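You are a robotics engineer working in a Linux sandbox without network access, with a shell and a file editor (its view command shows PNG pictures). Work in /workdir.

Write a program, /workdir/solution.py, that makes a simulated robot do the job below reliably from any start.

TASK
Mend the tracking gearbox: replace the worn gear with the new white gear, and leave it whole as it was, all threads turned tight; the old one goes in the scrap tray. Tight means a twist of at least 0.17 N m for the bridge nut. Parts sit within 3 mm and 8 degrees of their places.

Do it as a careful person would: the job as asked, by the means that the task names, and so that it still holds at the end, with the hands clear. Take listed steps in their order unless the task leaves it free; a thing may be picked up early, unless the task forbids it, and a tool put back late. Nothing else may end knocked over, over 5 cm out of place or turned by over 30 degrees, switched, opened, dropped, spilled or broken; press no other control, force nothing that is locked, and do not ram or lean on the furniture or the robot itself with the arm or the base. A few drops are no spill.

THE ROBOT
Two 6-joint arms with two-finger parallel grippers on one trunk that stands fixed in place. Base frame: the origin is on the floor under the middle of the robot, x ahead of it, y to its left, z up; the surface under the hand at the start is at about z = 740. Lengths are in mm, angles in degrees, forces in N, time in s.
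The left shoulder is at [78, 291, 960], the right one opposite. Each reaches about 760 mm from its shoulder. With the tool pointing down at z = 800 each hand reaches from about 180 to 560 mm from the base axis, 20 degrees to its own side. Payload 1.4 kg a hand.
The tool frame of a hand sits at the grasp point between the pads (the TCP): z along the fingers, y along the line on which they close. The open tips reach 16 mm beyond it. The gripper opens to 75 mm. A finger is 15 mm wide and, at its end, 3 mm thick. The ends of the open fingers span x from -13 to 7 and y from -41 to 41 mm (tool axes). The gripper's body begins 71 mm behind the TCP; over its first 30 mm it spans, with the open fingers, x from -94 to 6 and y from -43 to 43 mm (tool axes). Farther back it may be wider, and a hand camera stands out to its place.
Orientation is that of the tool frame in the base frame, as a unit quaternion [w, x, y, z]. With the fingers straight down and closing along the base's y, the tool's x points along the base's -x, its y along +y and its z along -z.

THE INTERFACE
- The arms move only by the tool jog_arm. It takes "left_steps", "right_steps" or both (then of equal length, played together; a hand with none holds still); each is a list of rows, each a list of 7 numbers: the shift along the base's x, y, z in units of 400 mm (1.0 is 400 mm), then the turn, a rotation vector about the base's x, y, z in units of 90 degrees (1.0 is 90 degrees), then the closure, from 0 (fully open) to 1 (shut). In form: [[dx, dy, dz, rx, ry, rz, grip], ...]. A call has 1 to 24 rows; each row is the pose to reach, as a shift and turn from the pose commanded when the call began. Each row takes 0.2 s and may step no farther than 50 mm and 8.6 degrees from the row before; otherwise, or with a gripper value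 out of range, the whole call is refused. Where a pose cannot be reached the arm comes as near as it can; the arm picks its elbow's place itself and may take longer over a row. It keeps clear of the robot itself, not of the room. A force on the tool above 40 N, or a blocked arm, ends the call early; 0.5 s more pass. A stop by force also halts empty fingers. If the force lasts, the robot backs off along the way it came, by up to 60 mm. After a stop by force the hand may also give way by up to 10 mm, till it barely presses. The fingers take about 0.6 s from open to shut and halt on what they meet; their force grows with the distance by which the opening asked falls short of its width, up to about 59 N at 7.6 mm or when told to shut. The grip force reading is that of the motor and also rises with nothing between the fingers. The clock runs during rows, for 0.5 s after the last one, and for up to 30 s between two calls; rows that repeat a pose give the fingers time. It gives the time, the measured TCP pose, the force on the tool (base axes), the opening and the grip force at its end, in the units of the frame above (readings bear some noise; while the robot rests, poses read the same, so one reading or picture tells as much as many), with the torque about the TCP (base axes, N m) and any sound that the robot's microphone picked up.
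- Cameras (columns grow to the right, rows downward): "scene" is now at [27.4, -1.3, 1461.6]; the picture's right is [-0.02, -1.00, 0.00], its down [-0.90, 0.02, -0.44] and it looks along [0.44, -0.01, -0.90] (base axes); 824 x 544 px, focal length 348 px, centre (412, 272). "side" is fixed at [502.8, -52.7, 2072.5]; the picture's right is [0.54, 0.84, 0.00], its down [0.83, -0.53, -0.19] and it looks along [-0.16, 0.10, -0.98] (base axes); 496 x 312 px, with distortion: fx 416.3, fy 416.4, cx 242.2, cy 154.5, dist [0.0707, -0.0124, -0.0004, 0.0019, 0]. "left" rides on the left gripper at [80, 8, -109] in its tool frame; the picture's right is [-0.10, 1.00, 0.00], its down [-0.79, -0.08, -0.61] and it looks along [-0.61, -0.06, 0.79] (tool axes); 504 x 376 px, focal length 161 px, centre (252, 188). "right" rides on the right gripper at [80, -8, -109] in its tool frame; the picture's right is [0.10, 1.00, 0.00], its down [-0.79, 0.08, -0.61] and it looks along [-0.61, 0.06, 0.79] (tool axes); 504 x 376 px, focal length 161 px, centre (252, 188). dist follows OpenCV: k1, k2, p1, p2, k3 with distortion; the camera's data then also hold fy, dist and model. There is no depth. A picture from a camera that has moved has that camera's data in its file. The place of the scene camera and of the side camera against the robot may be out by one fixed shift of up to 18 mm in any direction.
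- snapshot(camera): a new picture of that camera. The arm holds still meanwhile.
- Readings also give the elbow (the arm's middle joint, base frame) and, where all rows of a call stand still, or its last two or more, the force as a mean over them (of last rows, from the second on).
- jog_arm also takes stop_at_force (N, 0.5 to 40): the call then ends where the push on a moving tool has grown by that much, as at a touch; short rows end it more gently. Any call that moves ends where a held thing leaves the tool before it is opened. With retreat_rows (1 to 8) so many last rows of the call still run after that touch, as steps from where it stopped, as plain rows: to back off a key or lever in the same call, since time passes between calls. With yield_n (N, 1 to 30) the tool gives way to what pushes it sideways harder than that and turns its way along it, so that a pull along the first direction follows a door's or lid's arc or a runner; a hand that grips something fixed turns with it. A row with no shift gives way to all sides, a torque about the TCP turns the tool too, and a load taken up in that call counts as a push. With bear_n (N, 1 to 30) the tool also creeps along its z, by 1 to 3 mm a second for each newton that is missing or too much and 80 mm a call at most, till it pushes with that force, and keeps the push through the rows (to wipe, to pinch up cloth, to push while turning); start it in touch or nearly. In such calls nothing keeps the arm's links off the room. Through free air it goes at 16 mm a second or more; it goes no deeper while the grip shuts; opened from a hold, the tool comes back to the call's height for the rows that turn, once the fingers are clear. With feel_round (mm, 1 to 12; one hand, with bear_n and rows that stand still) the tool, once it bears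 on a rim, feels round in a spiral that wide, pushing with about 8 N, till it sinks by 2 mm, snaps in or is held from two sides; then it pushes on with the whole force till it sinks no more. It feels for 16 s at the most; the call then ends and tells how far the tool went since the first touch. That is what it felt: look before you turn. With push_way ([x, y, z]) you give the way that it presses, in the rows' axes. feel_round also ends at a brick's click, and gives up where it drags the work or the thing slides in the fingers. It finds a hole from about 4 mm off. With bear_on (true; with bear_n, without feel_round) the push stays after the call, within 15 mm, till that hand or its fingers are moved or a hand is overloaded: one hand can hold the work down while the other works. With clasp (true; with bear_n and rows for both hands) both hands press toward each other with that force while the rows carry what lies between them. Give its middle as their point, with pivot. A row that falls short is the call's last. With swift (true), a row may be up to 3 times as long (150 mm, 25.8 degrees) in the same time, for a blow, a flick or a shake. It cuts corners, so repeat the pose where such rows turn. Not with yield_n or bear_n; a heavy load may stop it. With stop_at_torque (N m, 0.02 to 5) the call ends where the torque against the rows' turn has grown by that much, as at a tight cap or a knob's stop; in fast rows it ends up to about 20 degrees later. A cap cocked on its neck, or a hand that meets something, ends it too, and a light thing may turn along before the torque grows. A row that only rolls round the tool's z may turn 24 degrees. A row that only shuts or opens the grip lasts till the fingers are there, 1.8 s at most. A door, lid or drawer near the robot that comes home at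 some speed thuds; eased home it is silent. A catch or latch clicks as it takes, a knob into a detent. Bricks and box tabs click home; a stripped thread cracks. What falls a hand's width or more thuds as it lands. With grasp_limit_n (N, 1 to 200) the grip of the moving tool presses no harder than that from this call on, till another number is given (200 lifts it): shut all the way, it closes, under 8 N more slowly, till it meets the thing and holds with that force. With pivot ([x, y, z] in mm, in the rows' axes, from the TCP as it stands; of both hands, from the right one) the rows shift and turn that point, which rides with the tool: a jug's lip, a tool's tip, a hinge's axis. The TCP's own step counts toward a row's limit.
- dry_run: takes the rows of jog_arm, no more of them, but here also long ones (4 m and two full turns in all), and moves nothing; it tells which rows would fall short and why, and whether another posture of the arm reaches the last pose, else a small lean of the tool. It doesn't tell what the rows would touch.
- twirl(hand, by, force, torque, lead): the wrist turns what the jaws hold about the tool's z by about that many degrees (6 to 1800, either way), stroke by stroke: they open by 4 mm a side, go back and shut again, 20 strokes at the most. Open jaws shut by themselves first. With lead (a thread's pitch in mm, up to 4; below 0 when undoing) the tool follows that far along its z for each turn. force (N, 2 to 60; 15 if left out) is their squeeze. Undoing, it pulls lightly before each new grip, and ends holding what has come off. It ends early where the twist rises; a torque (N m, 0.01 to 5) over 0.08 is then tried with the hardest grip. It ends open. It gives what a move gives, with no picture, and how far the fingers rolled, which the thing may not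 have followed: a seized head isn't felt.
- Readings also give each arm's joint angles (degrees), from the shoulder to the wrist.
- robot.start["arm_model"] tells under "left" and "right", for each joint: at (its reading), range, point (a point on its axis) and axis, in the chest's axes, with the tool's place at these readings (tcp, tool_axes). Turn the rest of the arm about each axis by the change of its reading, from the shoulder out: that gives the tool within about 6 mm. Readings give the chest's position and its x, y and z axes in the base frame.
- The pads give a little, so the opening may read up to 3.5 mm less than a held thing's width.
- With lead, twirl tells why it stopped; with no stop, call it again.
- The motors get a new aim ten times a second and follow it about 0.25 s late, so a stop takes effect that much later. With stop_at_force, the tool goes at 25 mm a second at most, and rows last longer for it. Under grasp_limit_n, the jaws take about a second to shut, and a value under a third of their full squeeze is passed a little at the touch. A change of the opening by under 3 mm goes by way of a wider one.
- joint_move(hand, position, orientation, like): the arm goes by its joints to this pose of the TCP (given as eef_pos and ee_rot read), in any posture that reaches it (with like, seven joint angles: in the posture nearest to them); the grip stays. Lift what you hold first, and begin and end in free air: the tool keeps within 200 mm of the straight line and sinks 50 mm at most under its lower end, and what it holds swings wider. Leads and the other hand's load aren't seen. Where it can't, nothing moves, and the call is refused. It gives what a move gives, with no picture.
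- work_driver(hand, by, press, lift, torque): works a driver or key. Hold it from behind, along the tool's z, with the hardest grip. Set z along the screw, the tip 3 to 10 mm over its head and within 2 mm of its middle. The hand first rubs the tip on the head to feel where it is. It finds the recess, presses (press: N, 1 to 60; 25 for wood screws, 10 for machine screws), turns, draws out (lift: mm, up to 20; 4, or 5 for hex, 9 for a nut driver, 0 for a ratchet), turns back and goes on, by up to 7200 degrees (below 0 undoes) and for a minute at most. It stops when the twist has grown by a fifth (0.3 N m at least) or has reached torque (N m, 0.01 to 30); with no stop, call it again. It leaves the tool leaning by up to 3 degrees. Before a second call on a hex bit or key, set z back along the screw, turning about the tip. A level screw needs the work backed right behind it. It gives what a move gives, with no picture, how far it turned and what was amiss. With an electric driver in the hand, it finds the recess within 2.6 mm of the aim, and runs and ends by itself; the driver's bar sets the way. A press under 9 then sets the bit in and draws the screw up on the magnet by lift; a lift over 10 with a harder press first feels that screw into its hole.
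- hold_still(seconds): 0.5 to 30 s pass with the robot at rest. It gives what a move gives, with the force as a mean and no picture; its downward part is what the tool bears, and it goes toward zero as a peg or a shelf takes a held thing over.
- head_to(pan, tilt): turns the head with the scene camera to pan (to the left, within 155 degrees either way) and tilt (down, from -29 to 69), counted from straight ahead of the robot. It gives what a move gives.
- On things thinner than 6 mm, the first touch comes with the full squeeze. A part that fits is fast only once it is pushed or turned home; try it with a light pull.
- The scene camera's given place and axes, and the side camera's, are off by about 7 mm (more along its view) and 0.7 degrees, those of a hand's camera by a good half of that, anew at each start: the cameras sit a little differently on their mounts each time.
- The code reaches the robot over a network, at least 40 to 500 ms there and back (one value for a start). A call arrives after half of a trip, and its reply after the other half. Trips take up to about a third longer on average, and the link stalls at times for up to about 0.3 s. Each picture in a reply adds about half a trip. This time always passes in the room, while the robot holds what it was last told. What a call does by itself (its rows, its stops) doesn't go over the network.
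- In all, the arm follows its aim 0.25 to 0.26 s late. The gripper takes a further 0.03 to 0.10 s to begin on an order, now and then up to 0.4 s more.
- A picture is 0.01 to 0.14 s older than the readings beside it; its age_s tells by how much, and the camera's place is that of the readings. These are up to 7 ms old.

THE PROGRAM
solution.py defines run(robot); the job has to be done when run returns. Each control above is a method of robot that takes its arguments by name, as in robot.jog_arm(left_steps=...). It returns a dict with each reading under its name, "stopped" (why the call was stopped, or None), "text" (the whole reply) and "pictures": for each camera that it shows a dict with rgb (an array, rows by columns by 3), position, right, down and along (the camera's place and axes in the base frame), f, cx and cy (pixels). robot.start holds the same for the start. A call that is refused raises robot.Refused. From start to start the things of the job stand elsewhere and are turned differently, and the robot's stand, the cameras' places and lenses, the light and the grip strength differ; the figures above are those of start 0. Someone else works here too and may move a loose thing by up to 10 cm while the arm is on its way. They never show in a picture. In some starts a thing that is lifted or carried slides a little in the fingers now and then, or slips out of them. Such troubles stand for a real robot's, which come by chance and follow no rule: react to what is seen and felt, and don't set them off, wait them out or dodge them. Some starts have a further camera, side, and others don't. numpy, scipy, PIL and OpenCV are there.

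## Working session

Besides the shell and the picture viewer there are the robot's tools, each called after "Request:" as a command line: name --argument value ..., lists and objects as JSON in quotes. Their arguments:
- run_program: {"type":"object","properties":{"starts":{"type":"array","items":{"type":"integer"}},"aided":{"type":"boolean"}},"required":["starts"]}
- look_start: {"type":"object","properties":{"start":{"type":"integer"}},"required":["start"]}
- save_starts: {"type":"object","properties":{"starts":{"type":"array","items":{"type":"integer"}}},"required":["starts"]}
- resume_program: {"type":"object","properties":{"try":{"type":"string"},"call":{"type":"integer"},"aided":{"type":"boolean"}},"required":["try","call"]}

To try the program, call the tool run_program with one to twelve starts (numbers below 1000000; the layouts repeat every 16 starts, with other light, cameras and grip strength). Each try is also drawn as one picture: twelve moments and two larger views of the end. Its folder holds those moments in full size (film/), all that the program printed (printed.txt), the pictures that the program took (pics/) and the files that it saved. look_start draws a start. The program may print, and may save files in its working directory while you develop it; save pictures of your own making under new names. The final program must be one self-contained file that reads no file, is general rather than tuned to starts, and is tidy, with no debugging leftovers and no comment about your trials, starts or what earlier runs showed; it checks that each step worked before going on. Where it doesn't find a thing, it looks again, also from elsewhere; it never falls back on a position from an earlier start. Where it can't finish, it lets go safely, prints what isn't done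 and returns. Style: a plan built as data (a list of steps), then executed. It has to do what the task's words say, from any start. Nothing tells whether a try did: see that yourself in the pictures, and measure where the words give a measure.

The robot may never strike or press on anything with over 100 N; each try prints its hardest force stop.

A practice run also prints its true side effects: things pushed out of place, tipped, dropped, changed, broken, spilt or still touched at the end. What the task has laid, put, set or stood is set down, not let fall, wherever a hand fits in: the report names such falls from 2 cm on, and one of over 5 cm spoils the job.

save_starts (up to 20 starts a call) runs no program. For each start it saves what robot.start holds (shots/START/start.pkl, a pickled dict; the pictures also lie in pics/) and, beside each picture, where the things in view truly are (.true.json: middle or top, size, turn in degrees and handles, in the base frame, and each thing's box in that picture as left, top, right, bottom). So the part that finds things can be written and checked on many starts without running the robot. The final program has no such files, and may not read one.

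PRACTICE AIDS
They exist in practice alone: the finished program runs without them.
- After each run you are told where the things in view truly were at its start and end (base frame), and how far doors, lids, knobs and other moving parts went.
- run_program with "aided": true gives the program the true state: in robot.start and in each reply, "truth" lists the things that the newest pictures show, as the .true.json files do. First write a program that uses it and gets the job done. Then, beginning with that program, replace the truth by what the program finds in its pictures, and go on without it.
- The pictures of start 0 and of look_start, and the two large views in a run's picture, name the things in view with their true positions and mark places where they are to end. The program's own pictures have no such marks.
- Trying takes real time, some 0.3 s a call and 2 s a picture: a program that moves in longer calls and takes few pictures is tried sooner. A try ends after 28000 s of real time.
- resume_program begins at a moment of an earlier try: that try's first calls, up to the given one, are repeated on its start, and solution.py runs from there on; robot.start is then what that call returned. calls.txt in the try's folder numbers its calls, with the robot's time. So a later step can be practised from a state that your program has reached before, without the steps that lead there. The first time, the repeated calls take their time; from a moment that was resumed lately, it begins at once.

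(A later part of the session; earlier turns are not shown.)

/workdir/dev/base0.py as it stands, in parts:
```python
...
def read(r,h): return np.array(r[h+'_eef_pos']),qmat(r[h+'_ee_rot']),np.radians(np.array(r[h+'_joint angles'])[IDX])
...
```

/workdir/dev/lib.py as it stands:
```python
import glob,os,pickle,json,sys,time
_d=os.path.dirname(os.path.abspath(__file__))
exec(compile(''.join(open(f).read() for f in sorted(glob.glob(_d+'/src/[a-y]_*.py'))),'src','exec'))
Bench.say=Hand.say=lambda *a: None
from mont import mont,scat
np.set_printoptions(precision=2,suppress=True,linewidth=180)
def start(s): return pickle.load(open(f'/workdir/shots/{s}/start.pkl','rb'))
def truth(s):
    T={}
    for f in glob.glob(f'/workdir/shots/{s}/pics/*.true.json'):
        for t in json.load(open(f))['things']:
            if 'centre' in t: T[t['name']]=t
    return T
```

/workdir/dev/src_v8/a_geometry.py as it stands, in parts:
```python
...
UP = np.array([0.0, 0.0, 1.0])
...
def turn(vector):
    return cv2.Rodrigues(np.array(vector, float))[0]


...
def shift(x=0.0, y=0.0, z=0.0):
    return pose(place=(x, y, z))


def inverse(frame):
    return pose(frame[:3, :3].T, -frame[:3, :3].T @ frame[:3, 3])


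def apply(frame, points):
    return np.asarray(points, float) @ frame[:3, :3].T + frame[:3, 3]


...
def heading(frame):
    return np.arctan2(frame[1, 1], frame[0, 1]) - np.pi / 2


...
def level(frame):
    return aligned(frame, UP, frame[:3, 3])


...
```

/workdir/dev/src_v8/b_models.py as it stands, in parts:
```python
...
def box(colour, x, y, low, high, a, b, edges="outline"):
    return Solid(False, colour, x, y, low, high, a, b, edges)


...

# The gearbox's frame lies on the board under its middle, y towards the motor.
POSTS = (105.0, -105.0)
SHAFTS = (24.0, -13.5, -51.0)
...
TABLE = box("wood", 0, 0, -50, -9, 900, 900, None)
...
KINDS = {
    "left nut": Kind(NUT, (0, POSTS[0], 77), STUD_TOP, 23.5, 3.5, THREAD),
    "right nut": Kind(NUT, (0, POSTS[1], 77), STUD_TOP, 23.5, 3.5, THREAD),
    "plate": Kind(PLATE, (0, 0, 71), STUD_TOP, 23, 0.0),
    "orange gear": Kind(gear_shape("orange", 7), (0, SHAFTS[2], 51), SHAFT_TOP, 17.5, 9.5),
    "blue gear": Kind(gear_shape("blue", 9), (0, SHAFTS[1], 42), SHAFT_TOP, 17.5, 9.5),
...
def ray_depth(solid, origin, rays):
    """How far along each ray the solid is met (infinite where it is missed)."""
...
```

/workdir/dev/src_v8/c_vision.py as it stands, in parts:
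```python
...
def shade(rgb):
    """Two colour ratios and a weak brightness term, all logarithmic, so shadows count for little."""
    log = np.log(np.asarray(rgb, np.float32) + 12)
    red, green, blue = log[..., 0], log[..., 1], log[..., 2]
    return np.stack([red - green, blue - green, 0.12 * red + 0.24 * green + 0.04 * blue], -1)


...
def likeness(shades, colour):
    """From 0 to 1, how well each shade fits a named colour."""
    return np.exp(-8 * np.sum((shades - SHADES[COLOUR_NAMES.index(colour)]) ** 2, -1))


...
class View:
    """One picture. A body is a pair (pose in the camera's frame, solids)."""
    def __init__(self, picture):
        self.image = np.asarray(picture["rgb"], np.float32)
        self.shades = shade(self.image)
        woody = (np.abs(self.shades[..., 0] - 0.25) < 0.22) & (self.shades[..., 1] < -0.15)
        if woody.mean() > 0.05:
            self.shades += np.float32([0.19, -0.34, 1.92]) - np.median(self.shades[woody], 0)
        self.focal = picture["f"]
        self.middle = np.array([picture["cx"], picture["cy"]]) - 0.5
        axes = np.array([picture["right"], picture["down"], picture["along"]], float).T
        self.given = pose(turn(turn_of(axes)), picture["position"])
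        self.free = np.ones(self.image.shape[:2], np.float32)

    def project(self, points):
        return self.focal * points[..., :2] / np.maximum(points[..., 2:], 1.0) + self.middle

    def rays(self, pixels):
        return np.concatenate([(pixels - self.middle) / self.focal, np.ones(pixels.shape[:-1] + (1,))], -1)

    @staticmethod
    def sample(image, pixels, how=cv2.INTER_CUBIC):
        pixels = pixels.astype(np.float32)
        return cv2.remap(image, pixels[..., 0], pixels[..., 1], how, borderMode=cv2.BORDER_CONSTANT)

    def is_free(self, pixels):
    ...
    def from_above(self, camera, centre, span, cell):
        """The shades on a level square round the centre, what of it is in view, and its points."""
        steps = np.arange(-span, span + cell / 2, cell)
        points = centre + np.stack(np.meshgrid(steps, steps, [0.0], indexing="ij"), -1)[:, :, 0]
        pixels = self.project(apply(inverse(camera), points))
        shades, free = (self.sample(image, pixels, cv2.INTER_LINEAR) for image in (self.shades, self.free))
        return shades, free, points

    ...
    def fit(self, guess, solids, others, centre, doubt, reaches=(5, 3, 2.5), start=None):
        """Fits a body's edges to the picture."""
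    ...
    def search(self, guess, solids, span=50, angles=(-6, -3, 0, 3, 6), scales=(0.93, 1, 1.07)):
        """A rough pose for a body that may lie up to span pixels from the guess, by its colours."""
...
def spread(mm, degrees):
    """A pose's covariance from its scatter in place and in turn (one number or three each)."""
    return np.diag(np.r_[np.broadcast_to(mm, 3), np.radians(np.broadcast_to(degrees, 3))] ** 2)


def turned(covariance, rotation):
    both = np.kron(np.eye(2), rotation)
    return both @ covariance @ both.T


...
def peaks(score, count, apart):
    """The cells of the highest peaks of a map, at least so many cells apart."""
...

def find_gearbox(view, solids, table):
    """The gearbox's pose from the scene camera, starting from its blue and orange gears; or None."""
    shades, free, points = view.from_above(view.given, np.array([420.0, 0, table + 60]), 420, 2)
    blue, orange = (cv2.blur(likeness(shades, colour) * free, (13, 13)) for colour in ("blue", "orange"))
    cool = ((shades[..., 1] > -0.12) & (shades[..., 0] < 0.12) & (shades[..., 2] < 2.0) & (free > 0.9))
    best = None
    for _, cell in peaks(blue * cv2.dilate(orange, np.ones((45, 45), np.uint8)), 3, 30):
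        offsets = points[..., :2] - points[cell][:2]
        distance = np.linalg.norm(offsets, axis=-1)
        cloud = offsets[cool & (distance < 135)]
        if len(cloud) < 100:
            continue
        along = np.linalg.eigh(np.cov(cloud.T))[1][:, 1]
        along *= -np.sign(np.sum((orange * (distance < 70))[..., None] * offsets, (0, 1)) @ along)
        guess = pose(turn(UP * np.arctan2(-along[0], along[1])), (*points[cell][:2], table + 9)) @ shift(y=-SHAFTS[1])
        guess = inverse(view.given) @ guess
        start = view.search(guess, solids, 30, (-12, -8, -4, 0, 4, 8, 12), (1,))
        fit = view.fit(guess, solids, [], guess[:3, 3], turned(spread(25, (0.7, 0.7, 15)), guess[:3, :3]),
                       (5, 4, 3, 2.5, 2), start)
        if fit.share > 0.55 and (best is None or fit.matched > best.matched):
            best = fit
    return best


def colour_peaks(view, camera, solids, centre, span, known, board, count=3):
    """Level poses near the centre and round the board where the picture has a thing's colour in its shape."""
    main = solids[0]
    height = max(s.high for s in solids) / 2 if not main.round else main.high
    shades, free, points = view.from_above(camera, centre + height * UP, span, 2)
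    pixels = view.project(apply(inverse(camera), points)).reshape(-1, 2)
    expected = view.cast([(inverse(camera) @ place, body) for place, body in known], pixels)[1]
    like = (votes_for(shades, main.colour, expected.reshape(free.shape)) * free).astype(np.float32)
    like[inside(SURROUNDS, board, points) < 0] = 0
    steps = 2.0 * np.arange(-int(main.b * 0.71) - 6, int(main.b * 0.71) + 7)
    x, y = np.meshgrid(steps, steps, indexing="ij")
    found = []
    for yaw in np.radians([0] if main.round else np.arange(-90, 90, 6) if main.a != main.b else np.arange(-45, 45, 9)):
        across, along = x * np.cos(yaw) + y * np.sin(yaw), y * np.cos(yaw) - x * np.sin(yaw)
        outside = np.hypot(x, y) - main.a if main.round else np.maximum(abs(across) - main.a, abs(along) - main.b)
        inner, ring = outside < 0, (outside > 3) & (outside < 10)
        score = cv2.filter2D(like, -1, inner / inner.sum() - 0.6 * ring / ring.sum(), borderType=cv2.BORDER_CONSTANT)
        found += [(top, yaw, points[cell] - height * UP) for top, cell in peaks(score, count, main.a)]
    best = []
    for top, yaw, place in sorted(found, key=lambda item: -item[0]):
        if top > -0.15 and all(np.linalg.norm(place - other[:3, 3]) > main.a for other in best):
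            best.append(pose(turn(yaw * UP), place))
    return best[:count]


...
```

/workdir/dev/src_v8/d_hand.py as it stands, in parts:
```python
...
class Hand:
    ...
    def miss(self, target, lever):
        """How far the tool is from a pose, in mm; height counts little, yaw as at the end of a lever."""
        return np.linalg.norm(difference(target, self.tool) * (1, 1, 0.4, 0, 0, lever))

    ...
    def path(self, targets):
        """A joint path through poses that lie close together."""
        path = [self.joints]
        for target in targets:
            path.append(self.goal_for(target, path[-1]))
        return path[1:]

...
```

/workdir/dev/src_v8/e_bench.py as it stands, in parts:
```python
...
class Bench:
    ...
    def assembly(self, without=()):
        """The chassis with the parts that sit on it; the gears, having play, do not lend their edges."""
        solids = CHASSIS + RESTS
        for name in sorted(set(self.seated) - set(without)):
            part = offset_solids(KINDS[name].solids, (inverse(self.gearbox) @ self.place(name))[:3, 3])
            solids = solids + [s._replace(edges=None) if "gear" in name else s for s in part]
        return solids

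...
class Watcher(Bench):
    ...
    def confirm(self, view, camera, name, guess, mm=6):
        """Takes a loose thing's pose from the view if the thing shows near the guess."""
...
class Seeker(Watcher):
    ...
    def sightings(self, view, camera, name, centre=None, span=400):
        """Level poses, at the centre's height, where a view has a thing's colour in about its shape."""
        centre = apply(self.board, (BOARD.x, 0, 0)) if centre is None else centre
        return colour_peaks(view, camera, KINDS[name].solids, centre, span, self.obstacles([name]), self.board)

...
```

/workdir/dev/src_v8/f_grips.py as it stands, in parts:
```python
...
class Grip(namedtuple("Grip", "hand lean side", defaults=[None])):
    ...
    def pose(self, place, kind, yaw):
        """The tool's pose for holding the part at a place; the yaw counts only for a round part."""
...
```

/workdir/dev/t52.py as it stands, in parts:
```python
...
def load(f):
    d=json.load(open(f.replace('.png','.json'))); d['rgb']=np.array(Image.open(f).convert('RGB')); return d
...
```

```bash
cd /workdir/dev; ls ../runs | sed 's/_start.*//' | uniq -c | tr '\n' ' '; echo; ls ../runs/024_start*/pics | head -20 | tr '\n' ' '; cat > t53.py <<'E'
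from t52 import *
import re
def surveys():
    out=[]
    for d in sorted(glob.glob('/workdir/runs/0*_start*')):
        if int(os.path.basename(d)[:3])<13: continue
        fs=[f for f in sorted(glob.glob(d+'/pics/*_scene.png')) if not f.endswith('000_scene.png')]
        if fs: out.append((int(d.split('start')[-1]),fs[0]))
    return list(dict(out).items())
if __name__=='__main__':
  for s,f in surveys():
    p=load(f); view=View(p); raw=shade(view.image); corr=(view.shades-raw)[0,0]
    T=truth(s%16); c=np.array(T['gearbox chassis']['centre']); c[2]=749
    def at(pts):
        px=view.project(apply(inverse(view.given),np.array(pts)+c)); return np.median(view.sample(view.shades,px[None],cv2.INTER_LINEAR)[0],0)
    print(s,s%16,'corr',corr,'dark',at([(-32,y,30) for y in range(-100,100,8)]),'plate',at([(0,y,77) for y in range(-80,80,8)]),'board',at([(x,y,0) for x in(-100,-80,140) for y in range(-150,200,8)]))
E
timeout 300 python3 -u t53.py
```

```text
      1 002       1 003       1 004       1 005       1 006       3 007       1 008       4 009       6 010       6 011      12 012      12 013       2 014      12 015      12 016       5 017      10 018       4 019      12 020      12 021       4 022      10 023      12 024      12 025       2 026      12 027 
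../runs/024_start132/pics: 000_left.json 000_left.png 000_right.json 000_right.png 000_scene.json 000_scene.png 000_side.json 000_side.png 006_scene.json 006_scene.png 011_right.json 011_right.png 016_right.json 016_right.png 021_right.json 021_right.png 025_right.json 025_right.png 030_right.json 19 3 corr [ 0.01 -0.01  0.03] dark [-0.02  0.05  1.6 ] plate [ 0.02 -0.14  1.92] board [ 0.14 -0.31  2.02]
20 4 corr [ 0.02 -0.04  0.03] dark [-0.01  0.03  1.69] plate [ 0.04 -0.13  1.9 ] board [ 0.14 -0.32  2.01]
23 7 corr [-0.02  0.02  0.06] dark [ 0.17 -0.27  1.82] plate [ 0.24 -0.36  1.73] board [ 0.16 -0.33  2.03]
25 9 corr [-0.   -0.01  0.  ] dark [ 0.12 -0.16  1.72] plate [ 0.19 -0.34  1.7 ] board [ 0.16 -0.32  2.01]
26 10 corr [-0.02  0.04 -0.02] dark [-0.    0.04  1.61] plate [ 0.02 -0.14  1.93] board [ 0.16 -0.34  2.  ]
27 11 corr [ 0.02 -0.    0.03] dark [-0.02  0.05  1.65] plate [-0.   -0.12  1.92] board [ 0.14 -0.32  2.02]
28 12 corr [-0.    0.02 -0.04] dark [ 0.16 -0.26  1.78] plate [ 0.2  -0.31  1.61] board [ 0.16 -0.31  2.  ]
29 13 corr [ 0.   -0.01  0.  ] dark [-0.    0.03  1.62] plate [ 0.03 -0.15  1.9 ] board [ 0.16 -0.33  1.98]
30 14 corr [-0.02 -0.01  0.02] dark [-0.01  0.04  1.64] plate [ 0.01 -0.13  1.92] board [ 0.15 -0.31  2.04]
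31 15 corr [ 0.01 -0.01 -0.04] dark [-0.01  0.02  1.68] plate [ 0.06 -0.15  1.83] board [ 0.15 -0.33  1.99]
32 0 corr [-0.02 -0.03  0.  ] dark [ 0.03 -0.01  1.62] plate [ 0.04 -0.18  1.91] board [ 0.18 -0.38  2.  ]
37 5 corr [ 0.02  0.07 -0.04] dark [-0.   -0.04  1.47] plate [ 0.02 -0.18  1.84] board [ 0.16 -0.33  1.93]
0 0 corr [-0.01  0.02  0.08] dark [-0.01  0.04  1.64] plate [ 0.01 -0.12  1.91] board [ 0.16 -0.32  2.02]
1 1 corr [-0.01 -0.03  0.01] dark [0.01 0.   1.46] plate [ 0.02 -0.18  1.87] board [ 0.16 -0.34  1.92]
10 10 corr [-0.01  0.06  0.07] dark [-0.01  0.02  1.58] plate [ 0.01 -0.14  1.91] board [ 0.15 -0.33  1.98]
11 11 corr [-0.03  0.06  0.02] dark [-0.01  0.04  1.63] plate [ 0.03 -0.15  1.93] board [ 0.16 -0.34  2.04]
2 2 corr [-0.02 -0.01  0.02] dark [-0.01  0.03  1.57] plate [ 0.01 -0.13  1.92] board [ 0.16 -0.34  1.99]
3 3 corr [-0.01 -0.02  0.01] dark [ 0.11 -0.15  1.72] plate [ 0.21 -0.34  1.68] board [ 0.16 -0.32  2.02]
4 4 corr [-0.04 -0.02  0.07] dark [-0.03  0.04  1.63] plate [ 0.01 -0.13  1.92] board [ 0.16 -0.32  2.03]
5 5 corr [ 0.02  0.   -0.06] dark [-0.   -0.05  1.5 ] plate [ 0.03 -0.16  1.87] board [ 0.16 -0.35  1.93]
6 6 corr [-0.04 -0.02 -0.03] dark [-0.    0.06  1.63] plate [ 0.02 -0.13  1.93] board [ 0.15 -0.31  2.02]
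7 7 corr [ 0.04 -0.06  0.02] dark [-0.02  0.05  1.62] plate [ 0.   -0.13  1.92] board [ 0.14 -0.3   2.03]
8 8 corr [0.01 0.01 0.07] dark [ 0.17 -0.29  1.88] plate [ 0.22 -0.36  1.69] board [ 0.16 -0.33  2.02]
9 9 corr [ 0.01 -0.05  0.01] dark [ 0.02 -0.    1.67] plate [ 0.07 -0.17  1.84] board [ 0.16 -0.32  1.99]
33 1 corr [-0.   -0.03  0.03] dark [-0.01 -0.04  1.44] plate [ 0.01 -0.21  1.85] board [ 0.15 -0.35  1.92]
34 2 corr [-0.02  0.02 -0.  ] dark [-0.    0.02  1.58] plate [ 0.02 -0.13  1.93] board [ 0.16 -0.35  2.  ]
35 3 corr [0.   0.06 0.02] dark [-0.02  0.05  1.65] plate [ 0.   -0.12  1.93] board [ 0.14 -0.31  2.05]
36 4 corr [-0.01  0.   -0.05] dark [-0.    0.05  1.65] plate [ 0.02 -0.13  1.93] board [ 0.15 -0.3   2.03]
40 8 corr [-0.01  0.03  0.05] dark [ 0.04 -0.01  1.67] plate [ 0.13 -0.19  1.79] board [ 0.17 -0.32  2.02]
41 9 corr [-0.02 -0.03 -0.01] dark [0.   0.01 1.62] plate [ 0.02 -0.17  1.9 ] board [ 0.16 -0.35  2.  ]
42 10 corr [-0.02 -0.01  0.05] dark [ 0.05 -0.12  1.55] plate [ 0.07 -0.16  1.76] board [ 0.16 -0.36  1.97]
43 11 corr [ 0.04 -0.05  0.09] dark [ 0.05 -0.06  1.67] plate [ 0.08 -0.16  1.81] board [ 0.15 -0.33  2.02]
44 12 corr [ 0.02 -0.01  0.02] dark [-0.02  0.05  1.59] plate [ 0.01 -0.12  1.89] board [ 0.16 -0.32  1.98]
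45 13 corr [ 0.02 -0.04  0.05] dark [-0.01  0.04  1.62] plate [ 0.01 -0.13  1.91] board [ 0.16 -0.32  1.99]
48 0 corr [ 0.04 -0.06  0.04] dark [-0.01  0.05  1.6 ] plate [ 0.01 -0.13  1.9 ] board [ 0.16 -0.32  2.  ]
53 5 corr [-0.03  0.01  0.02] dark [ 0.   -0.05  1.5 ] plate [ 0.02 -0.19  1.85] board [ 0.17 -0.35  1.95]
18 2 corr [-0.03 -0.04 -0.04] dark [ 0.   -0.01  1.54] plate [ 0.02 -0.14  1.9 ] board [ 0.16 -0.35  1.98]
39 7 corr [-0.04  0.01  0.06] dark [0.01 0.02 1.6 ] plate [ 0.03 -0.15  1.93] board [ 0.17 -0.35  2.02]
49 1 corr [-0.02  0.02  0.04] dark [ 0.   -0.04  1.55] plate [ 0.02 -0.17  1.87] board [ 0.16 -0.36  1.93]
50 2 corr [-0.03  0.    0.02] dark [0.01 0.03 1.51] plate [ 0.01 -0.13  1.91] board [ 0.16 -0.33  1.99]
51 3 corr [0.01 0.   0.01] dark [ 0.15 -0.26  1.83] plate [ 0.2  -0.35  1.69] board [ 0.14 -0.32  2.03]
52 4 corr [-0.01 -0.01 -0.02] dark [ 0.04 -0.01  1.62] plate [ 0.06 -0.19  1.89] board [ 0.2  -0.37  2.01]
54 6 corr [ 0.01  0.01 -0.02] dark [-0.02  0.05  1.64] plate [ 0.02 -0.12  1.92] board [ 0.15 -0.31  2.02]
55 7 corr [0.01 0.   0.03] dark [-0.02  0.04  1.65] plate [ 0.01 -0.13  1.92] board [ 0.15 -0.33  2.01]
56 8 corr [-0.02 -0.02  0.04] dark [ 0.05 -0.06  1.66] plate [ 0.12 -0.24  1.74] board [ 0.17 -0.34  2.  ]
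57 9 corr [ 0.01 -0.02  0.01] dark [-0.02  0.05  1.62] plate [ 0.01 -0.13  1.9 ] board [ 0.15 -0.31  2.  ]
59 11 corr [ 0.02 -0.05  0.04] dark [ 0.08 -0.12  1.65] plate [ 0.15 -0.22  1.79] board [ 0.15 -0.33  2.02]
61 13 corr [-0.03  0.01 -0.03] dark [-0.    0.05  1.61] plate [ 0.02 -0.14  1.93] board [ 0.16 -0.32  2.02]
62 14 corr [-0.02  0.03  0.02] dark [ 0.14 -0.18  1.78] plate [ 0.18 -0.3   1.71] board [ 0.17 -0.32  2.03]
63 15 corr [-0.02 -0.01  0.02] dark [ 0.01 -0.02  1.64] plate [ 0.09 -0.16  1.83] board [ 0.16 -0.34  1.99]
100 4 corr [-0.   0.   0.1] dark [0.01 0.02 1.68] plate [ 0.04 -0.13  1.88] board [ 0.15 -0.32  2.01]
101 5 corr [ 0.04 -0.03 -0.02] dark [-0.01 -0.05  1.5 ] plate [ 0.01 -0.19  1.84] board [ 0.15 -0.35  1.94]
102 6 corr [ 0.02 -0.    0.02] dark [-0.02  0.06  1.64] plate [ 0.01 -0.12  1.91] board [ 0.15 -0.31  2.02]
103 7 corr [ 0.05 -0.08  0.06] dark [-0.    0.06  1.6 ] plate [ 0.01 -0.13  1.91] board [ 0.15 -0.31  2.02]
104 8 corr [ 0.07 -0.03  0.07] dark [-0.02  0.05  1.59] plate [ 0.   -0.12  1.91] board [ 0.16 -0.32  2.01]
105 9 corr [ 0.07 -0.02  0.07] dark [0.02 0.02 1.71] plate [ 0.07 -0.16  1.82] board [ 0.16 -0.32  2.01]
106 10 corr [ 0.02 -0.03  0.  ] dark [ 0.05 -0.09  1.58] plate [ 0.08 -0.14  1.8 ] board [ 0.15 -0.34  1.97]
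107 11 corr [ 0.02 -0.04 -0.01] dark [-0.02  0.05  1.64] plate [ 0.   -0.12  1.92] board [ 0.15 -0.32  2.01]
108 12 corr [ 0.    0.01 -0.06] dark [-0.01  0.03  1.59] plate [ 0.02 -0.13  1.89] board [ 0.16 -0.34  1.95]
109 13 corr [ 0.06 -0.04 -0.05] dark [-0.02  0.06  1.63] plate [ 0.01 -0.13  1.92] board [ 0.15 -0.3   2.  ]
110 14 corr [-0.02  0.04  0.05] dark [-0.    0.04  1.63] plate [ 0.02 -0.14  1.92] board [ 0.16 -0.32  2.03]
111 15 corr [-0.02 -0.01 -0.03] dark [ 0.18 -0.32  1.71] plate [ 0.22 -0.37  1.58] board [ 0.18 -0.39  1.99]
115 3 corr [-0.03 -0.01  0.04] dark [-0.02  0.06  1.66] plate [ 0.02 -0.12  1.94] board [ 0.15 -0.32  2.05]
123 11 corr [-0.01 -0.01  0.05] dark [-0.03  0.04  1.63] plate [ 0.01 -0.12  1.92] board [ 0.15 -0.33  2.02]
139 11 corr [ 0.05 -0.01  0.06] dark [-0.03  0.05  1.64] plate [ 0.   -0.11  1.92] board [ 0.14 -0.32  2.02]
116 4 corr [-0.04 -0.04  0.07] dark [ 0.01 -0.01  1.61] plate [ 0.03 -0.18  1.9 ] board [ 0.19 -0.36  2.01]
131 3 corr [-0.01 -0.02  0.05] dark [ 0.05 -0.05  1.69] plate [ 0.09 -0.18  1.85] board [ 0.16 -0.33  2.02]
132 4 corr [ 0.08 -0.04  0.01] dark [ 0.01 -0.    1.67] plate [ 0.06 -0.15  1.85] board [ 0.16 -0.33  2.  ]
147 3 corr [ 0.03 -0.02 -0.03] dark [-0.02  0.05  1.65] plate [ 0.03 -0.12  1.91] board [ 0.15 -0.3   2.02]
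155 11 corr [-0.01  0.    0.1 ] dark [-0.03  0.05  1.64] plate [-0.   -0.14  1.92] board [ 0.15 -0.32  2.03]
163 3 corr [ 0.02 -0.04 -0.  ] dark [-0.02  0.05  1.64] plate [ 0.   -0.12  1.92] board [ 0.14 -0.31  2.04]
171 11 corr [-0.    0.03  0.09] dark [ 0.12 -0.18  1.76] plate [ 0.16 -0.3   1.73] board [ 0.16 -0.32  2.03]
187 11 corr [-0.05  0.01 -0.01] dark [-0.    0.03  1.61] plate [ 0.03 -0.14  1.91] board [ 0.16 -0.34  2.01]
133 5 corr [-0.02  0.05  0.07] dark [-0.01 -0.04  1.52] plate [ 0.02 -0.18  1.88] board [ 0.17 -0.34  1.95]
137 9 corr [-0.01  0.    0.07] dark [-0.    0.04  1.63] plate [ 0.05 -0.15  1.89] board [ 0.16 -0.32  2.  ]
140 12 corr [-0.   -0.04  0.02] dark [-0.01  0.03  1.55] plate [ 0.01 -0.14  1.88] board [ 0.16 -0.33  1.97]
148 4 corr [ 0.01  0.01 -0.02] dark [ 0.17 -0.28  1.85] plate [ 0.2  -0.34  1.69] board [ 0.15 -0.3   2.03]
164 4 corr [ 0.02 -0.06  0.03] dark [-0.03  0.04  1.64] plate [-0.   -0.12  1.92] board [ 0.15 -0.31  2.03]
179 3 corr [0.03 0.   0.01] dark [ 0.02 -0.01  1.68] plate [ 0.09 -0.15  1.82] board [ 0.16 -0.32  2.02]
195 3 corr [-0.03  0.04  0.05] dark [ 0.05 -0.02  1.71] plate [ 0.08 -0.15  1.92] board [ 0.18 -0.35  2.03]
203 11 corr [-0.03 -0.02  0.05] dark [ 0.09 -0.1   1.63] plate [ 0.09 -0.18  1.81] board [ 0.16 -0.34  2.02]
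219 11 corr [ 0.   -0.02  0.02] dark [-0.    0.05  1.61] plate [ 0.02 -0.13  1.92] board [ 0.14 -0.32  2.02]
224 0 corr [ 0.02 -0.01  0.03] dark [-0.    0.05  1.61] plate [ 0.01 -0.12  1.92] board [ 0.15 -0.31  2.02]
225 1 corr [-0.01  0.01  0.05] dark [-0.01 -0.    1.49] plate [ 0.01 -0.19  1.86] board [ 0.15 -0.34  1.93]
226 2 corr [-0.01 -0.01  0.07] dark [-0.    0.02  1.58] plate [ 0.   -0.14  1.91] board [ 0.16 -0.34  2.  ]
227 3 corr [-0.04  0.01 -0.02] dark [-0.01  0.03  1.64] plate [ 0.02 -0.15  1.92] board [ 0.16 -0.33  2.04]
228 4 corr [0.01 0.01 0.03] dark [ 0.04 -0.05  1.66] plate [ 0.07 -0.15  1.84] board [ 0.15 -0.32  2.02]
229 5 corr [ 0.11 -0.03 -0.05] dark [ 0.22 -0.15  1.5 ] plate [ 0.25 -0.22  1.72] board [ 0.35 -0.4   1.92]
230 6 corr [-0.03  0.03  0.  ] dark [ 0.13 -0.17  1.71] plate [ 0.19 -0.31  1.76] board [ 0.18 -0.35  2.02]
231 7 corr [ 0.06 -0.04  0.08] dark [-0.01  0.03  1.67] plate [ 0.03 -0.13  1.92] board [ 0.16 -0.32  2.01]
232 8 corr [-0.02  0.08  0.03] dark [-0.    0.04  1.66] plate [ 0.03 -0.13  1.94] board [ 0.17 -0.33  2.02]
233 9 corr [0. 0. 0.] dark [-0.01  0.05  1.63] plate [ 0.01 -0.13  1.92] board [ 0.15 -0.3   2.01]
234 10 corr [ 0.06 -0.06 -0.03] dark [-0.02  0.04  1.57] plate [-0.   -0.13  1.9 ] board [ 0.14 -0.32  1.98]
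235 11 corr [ 0.02 -0.    0.01] dark [-0.02  0.04  1.62] plate [ 0.   -0.12  1.92] board [ 0.14 -0.32  2.01]
```

```bash
cd /workdir/dev; cat > t54.py <<'E'
from t53 import *
def corr(p,new):
    sh=shade(np.asarray(p['rgb'],np.float32))[::3,::3]
    woody = (np.abs(sh[..., 0] - 0.25) < 0.22) & (sh[..., 1] < -0.15)
    frac=woody.mean()
    if new:
        h,w=p['rgb'].shape[:2]
        u,v=np.meshgrid(np.arange(0,w,3),np.arange(0,h,3))
        R=np.array([p['right'],p['down'],p['along']]).T
        rays=np.stack([(u-p['cx'])/p['f'],(v-p['cy'])/p['f'],np.ones(u.shape)],-1)@R.T
        t=(745-p['position'][2])/np.minimum(rays[...,2],-1e-3)
        P=p['position']+rays*t[...,None]
        on=(np.abs(P[...,0]-450)<200)&(np.abs(P[...,1])<400)
        woody&=on; frac=woody.mean()
    return np.r_[np.float32([0.19, -0.34, 1.92]) - np.median(sh[woody], 0),frac]
if __name__=='__main__':
    A=[]
    for s,f in surveys():
        p=load(f); view=View(p); raw=shade(view.image)
        T=truth(s%16); c=np.array(T['gearbox chassis']['centre']); c[2]=749
        px=view.project(apply(inverse(view.given),np.array([(x,y,0) for x in(-100,-80,140) for y in range(-150,200,8)])+c))
        b=np.median(view.sample(raw,px[None],cv2.INTER_LINEAR)[0],0)
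        o,n=corr(p,0),corr(p,1); A.append(np.r_[s,b+o[:3],b+n[:3],n[3]])
    A=np.array(A); np.set_printoptions(precision=3)
    print('board old | new'); print('median',np.median(A,0)[1:]); print('sd',A.std(0)[1:]); print('min',A.min(0)[1:]); print('max',A.max(0)[1:]); print(A[A[:,0]==229])
    for d in sorted(glob.glob('/workdir/runs/027_start*')):
        for cam in('left','right'):
            fs=sorted(glob.glob(d+f'/pics/*_{cam}.png'))[1::4]
            if len(fs)<3: continue
            O=np.array([np.r_[corr(p,0),corr(p,1)] for p in map(load,fs)])
            print(d[-3:],cam,len(fs),'old',np.median(O[:,:3],0),'ptp',np.ptp(O[:,:3],axis=0),'new-old',np.median(O[:,4:7]-O[:,:3],0),'ptp',np.ptp(O[:,4:7],axis=0),'minfrac',O[:,7].min().round(2))
E
timeout 500 python3 -u t54.py
```

```text
board old | new
median [ 0.157 -0.325  2.013  0.165 -0.323  1.97   0.11 ]
sd [0.022 0.019 0.03  0.011 0.011 0.04  0.022]
min [ 0.14  -0.405  1.919  0.139 -0.348  1.866  0.075]
max [ 0.351 -0.297  2.046  0.184 -0.298  2.047  0.149]
[[229.      0.351  -0.405   1.921   0.184  -0.339   1.933   0.084]]
224 left 36 old [ 0.052 -0.039  0.022] ptp [0.021 0.082 0.173] new-old [ 0.009  0.01  -0.01 ] ptp [0.02  0.075 0.174] minfrac 0.15
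225 left 12 old [0.003 0.002 0.014] ptp [0.029 0.056 0.092] new-old [-0.002  0.015 -0.003] ptp [0.018 0.026 0.102] minfrac 0.31
225 right 25 old [-0.001 -0.006 -0.044] ptp [0.058 0.063 0.254] new-old [-0.001  0.004 -0.028] ptp [0.023 0.029 0.18 ] minfrac 0.25
226 left 20 old [ 0.047 -0.015 -0.018] ptp [0.036 0.071 0.35 ] new-old [ 0.002 -0.003 -0.01 ] ptp [0.027 0.053 0.312] minfrac 0.24
226 right 19 old [ 0.031 -0.026 -0.   ] ptp [0.045 0.053 0.067] new-old [ 0.002  0.    -0.018] ptp [0.044 0.041 0.084] minfrac 0.24
227 left 42 old [ 0.002 -0.002 -0.085] ptp [0.044 0.082 0.197] new-old [-0.003 -0.008 -0.036] ptp [0.047 0.068 0.166] minfrac 0.16
228 left 37 old [ 0.012 -0.025  0.031] ptp [0.039 0.087 0.139] new-old [ 0.    -0.002 -0.024] ptp [0.039 0.073 0.147] minfrac 0.19
230 left 36 old [ 0.035 -0.012  0.026] ptp [0.033 0.105 0.157] new-old [ 0.004  0.01  -0.015] ptp [0.025 0.058 0.128] minfrac 0.19
231 left 37 old [ 0.091 -0.072  0.056] ptp [0.028 0.076 0.095] new-old [ 0.006  0.    -0.003] ptp [0.024 0.057 0.141] minfrac 0.21
232 left 35 old [0.023 0.029 0.042] ptp [0.027 0.109 0.306] new-old [ 0.006  0.004 -0.022] ptp [0.022 0.083 0.144] minfrac 0.19
233 left 23 old [ 0.027 -0.034  0.009] ptp [0.034 0.089 0.182] new-old [ 0.005 -0.001 -0.022] ptp [0.026 0.036 0.166] minfrac 0.23
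233 right 14 old [ 0.049 -0.053 -0.061] ptp [0.021 0.052 0.105] new-old [ 0.003  0.015 -0.006] ptp [0.021 0.04  0.122] minfrac 0.23
234 left 17 old [ 0.021 -0.059 -0.091] ptp [0.032 0.084 0.188] new-old [ 0.003 -0.003 -0.02 ] ptp [0.024 0.049 0.135] minfrac 0.25
234 right 21 old [ 0.051 -0.064 -0.203] ptp [0.036 0.055 0.156] new-old [ 0.005 -0.001 -0.016] ptp [0.037 0.041 0.167] minfrac 0.23
235 left 24 old [ 0.049 -0.033 -0.028] ptp [0.042 0.073 0.252] new-old [ 0.003 -0.011 -0.016] ptp [0.043 0.073 0.244] minfrac 0.21
235 right 18 old [ 0.04  -0.048 -0.029] ptp [0.041 0.025 0.128] new-old [-0.004 -0.001 -0.005] ptp [0.041 0.031 0.136] minfrac 0.22
```

```bash
cd /workdir/dev; python3 - <<'E'
import re
p='src/c_vision.py'; s=open(p).read()
old=s[s.index("        woody = (np.abs(self.shades"):s.index("        self.focal = picture")]
s=s.replace(old,"")
s=s.replace('''        self.free = np.ones(self.image.shape[:2], np.float32)

''','''        self.free = np.ones(self.image.shape[:2], np.float32)
        self.balance()

    def balance(self):
        """Takes the colour cast out of the shades, going by the wood ahead of the robot."""
        rows, columns = np.mgrid[:self.free.shape[0]:3, :self.free.shape[1]:3].reshape(2, -1)
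        shades, rays = self.shades[rows, columns], self.rays(np.c_[columns, rows]) @ self.given[:3, :3].T
        wood = (np.isfinite(ray_depth(WORKTOP, self.given[:3, 3], rays))
                & (np.abs(shades[:, 0] - 0.25) < 0.22) & (shades[:, 1] < -0.15))
        if wood.mean() > 0.02:
            self.shades += np.float32([0.19, -0.34, 1.94]) - np.median(shades[wood], 0)

''',1)
a=s.index("def find_gearbox"); b=s.index("def colour_peaks")
s=s[:a]+'''def find_gearbox(view, solids):
    """The gearbox's pose from the scene camera, starting from its blue and orange gears; or None."""
    shades, free, points = view.from_above(view.given, np.array([WORKTOP.x, 0, WORKTOP.high + 60]), 420, 2)
    blue, orange = (cv2.blur(likeness(shades, colour) * free, (13, 13)) for colour in ("blue", "orange"))
    for _, cell in peaks(blue * cv2.dilate(orange, np.ones((45, 45), np.uint8)), 3, 30):
        offsets = (points - points[cell]).reshape(-1, 3)
        to_orange = offsets[np.argmax(orange.ravel() * (np.linalg.norm(offsets, axis=1) < 50))]
        fits = []
        for yaw in np.arctan2(to_orange[0], -to_orange[1]) + np.radians([0, -20, 20]):
            guess = inverse(view.given) @ pose(turn(yaw * UP), points[cell]) @ shift(0, -SHAFTS[1], -51)
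            start = view.search(guess, solids, 30, range(-12, 13, 4), (1,))
            fits.append(view.fit(guess, solids, [], guess[:3, 3], turned(spread(25, (0.7, 0.7, 15)), guess[:3, :3]),
                                 (5, 4, 3, 2.5, 2), start))
        best = max(fits, key=lambda fit: fit.matched)
        if best.share > 0.55:
            return best
    return None


'''+s[b:]
open(p,'w').write(s)
p='src/b_models.py'; s=open(p).read()
s=s.replace('''# The gearbox's frame lies''','''WORKTOP = box("wood", 450, 0, 735, 740, 200, 400, None)  # the table ahead of the robot, in the base frame

# The gearbox's frame lies''',1)
open(p,'w').write(s)
E
grep -n "self.table\|find_gearbox" src/*.py exp/full.py; grep -n "WORKTOP" src/*.py | head
```

```text
src/c_vision.py:253:def find_gearbox(view, solids):
src/e_bench.py:9:        self.table = 740.0
src/e_bench.py:226:        hand.travel(pose(pointing_down(0, 10), (240, 305 * hand.sign, self.table + 240)), height)
src/e_bench.py:242:            fit = find_gearbox(view, self.assembly(), self.table)
src/b_models.py:30:WORKTOP = box("wood", 450, 0, 735, 740, 200, 400, None)  # the table ahead of the robot, in the base frame
src/c_vision.py:53:        wood = (np.isfinite(ray_depth(WORKTOP, self.given[:3, 3], rays))
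src/c_vision.py:255:    shades, free, points = view.from_above(view.given, np.array([WORKTOP.x, 0, WORKTOP.high + 60]), 420, 2)
```

```bash
cd /workdir/dev; python3 - <<'E'
p='src/c_vision.py'; s=open(p).read()
s=s.replace('''    shades, free, points = view.from_above(view.given, np.array([WORKTOP.x, 0, WORKTOP.high + 60]), 420, 2)
''','''    gear = KINDS["blue gear"].seat + 9 * UP
    centre = np.array([WORKTOP.x, WORKTOP.y, WORKTOP.high - TABLE.high + gear[2]])
    shades, free, points = view.from_above(view.given, centre, 420, 2)
''').replace("@ shift(0, -SHAFTS[1], -51)","@ shift(*-gear)")
open(p,'w').write(s)
p='src/e_bench.py'; s=open(p).read()
s=s.replace("        self.table = 740.0\n","").replace("self.table + 240","WORKTOP.high + 240").replace("self.assembly(), self.table)","self.assembly())")
open(p,'w').write(s)
E
cat > t55.py <<'E'
from t53 import *
class S(Seeker):
    def __init__(s):
        s.gearbox=np.eye(4); s.seated={n:0.0 for n in KINDS if n not in('white gear','tray')}; s.held=None; s.lying={}; s.hints={}
mode=sys.argv[1]; rng=np.random.default_rng(1); rows=[]
for s,f in surveys()[int(sys.argv[2])::2]:
    view=View(load(f))
    if mode=='cast': view.shades+=np.float32(rng.choice([-1,1],3)*[0.12,0.1,0.1])
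    t=time.time(); fit=find_gearbox(view,solids); t=time.time()-t
    T=truth(s%16); c=np.array(T['gearbox chassis']['centre']); c[2]=749
    if fit is None: print(s,'NOT FOUND'); continue
    j=S(); j.board=j.gearbox=level(view.given@fit.frame); cam=j.gearbox@inverse(fit.frame); miss=[]
    for name,tn in(('tray','scrap tray'),('white gear','white gear')):
        ok=any(j.confirm(view,cam,name,g) for g in j.sightings(view,cam,name))
        e=np.linalg.norm((j.lying[name][:2,3]-j.gearbox[:2,3])-(np.array(T[tn]['centre'])[:2]-c[:2])) if ok and tn in T else -1
        miss.append(e)
    rows.append([s,fit.share,np.linalg.norm(j.gearbox[:3,3]-c),np.degrees(heading(j.gearbox)),t]+miss)
R=np.array(rows); print(len(R),'share min/med',R[:,1].min(),np.median(R[:,1]),'err max',R[:,2].max(),'yaw max',abs(R[:,3]).max(),'time',R[:,4].mean())
print(R[(R[:,5:]<0).any(1)|(R[:,5:]>8).any(1)|(R[:,1]<0.7)|(R[:,0]==229)])
E
(timeout 560 python3 -u t55.py plain 0 > /tmp/a0 &  timeout 560 python3 -u t55.py plain 1 > /tmp/a1; wait); cat /tmp/a0 /tmp/a1
```

```text
47 share min/med 0.847255369928401 0.927536231884058 err max 38.45297319862075 yaw max 1.0300070959023129 time 1.9567300512435588
[[44.    0.95  7.02 -0.87  1.91 -1.    2.88]]
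47 share min/med 0.8652482269503546 0.9251012145748988 err max 32.31407673417693 yaw max 1.033044944497773 time 1.9363063599200958
[[229.     0.89  20.63   0.12   2.05   0.83   2.72]]
```

```bash
cd /workdir/dev; (timeout 560 python3 -u t55.py cast 0 > /tmp/a0 &  timeout 560 python3 -u t55.py cast 1 > /tmp/a1; wait); cat /tmp/a0 /tmp/a1 | cut -c1-150 | head -40; ls ../runs | grep "_start44$"
```

```text
226 NOT FOUND
46 share min/med 0.8709016393442623 0.9265303062486724 err max 33.04659917009057 yaw max 1.0317785021891848 time 2.0736585026201992
[[44.    0.95  7.06 -0.9   2.16 -1.    2.9 ]]
47 share min/med 0.8652482269503546 0.9249492900608519 err max 32.314706771308096 yaw max 1.0455749097924414 time 2.0605285624240306
[[  5.     0.91  15.55  -0.11   1.95   0.4   -1.  ]
 [ 53.     0.94   7.31   0.79   2.14   3.41  -1.  ]
 [133.     0.93  19.75   0.57   1.93   3.52 247.4 ]
 [229.     0.89  20.66   0.12   1.85   0.8    2.7 ]]
016_start44
018_start44
```

```bash
cd /workdir/dev; cat t37.py; ls -d ../runs/024* ../runs/020* ../runs/023*| xargs -n1 basename | tr '\n' ' '; python3 - <<'E'
import pickle
L=pickle.load(open('/workdir/runs/024_start137/log.pkl','rb'))
print(len(L)); 
for e in L[:400:100]: print([type(x) for x in e], e[0], str(e[1])[:100])
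r=[e for e in L if e[0]=='snap'][5]; print(r[3].keys()); print([t for t in r[3]['truth'] if 'nut' in t['name']])
E
```

```text
import re,sys
for run in sys.argv[1:]:
    last=None; line=[]
    for l in open(f'/workdir/runs/{run}/trace.txt'):
        m=re.match(r'\s+(\d+) torque (\w+) nut (\S+) (\S+) (\S+) tips (\S+) ([LR]) gap (\S+) Fz (\S+) Mz (\S+) \| true \[.*?(\d+)\] yaw (\S+)',l)
        if not m: continue
        n=int(m[1]); op=float(m[8])>30
        if line and op and not lastop: print(run[4:],' '.join(line),end); line=[]
        if not line: line=['%s %s c%s:'%(m[2][0],m[7],m[5])]
        line.append('%s%d/%.0f'%('o' if op else '',round(100*float(m[10])),float(m[6]))); lastop=op; end='-> c%s z%s yaw %s'%(m[5],m[11],m[12])
    if line: print(run[4:],' '.join(line),end)
020_start49 020_start50 020_start51 020_start52 020_start54 020_start55 020_start56 020_start57 020_start59 020_start61 020_start62 020_start63 023_start107 023_start116 023_start123 023_start131 023_start132 023_start147 023_start155 023_start163 023_start171 023_start187 024_start132 024_start133 024_start137 024_start140 024_start148 024_start155 024_start163 024_start164 024_start179 024_start195 024_start203 024_start219 3Traceback (most recent call last):
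  File "<stdin>", line 4, in <module>
KeyError: slice(None, 400, 100)
```

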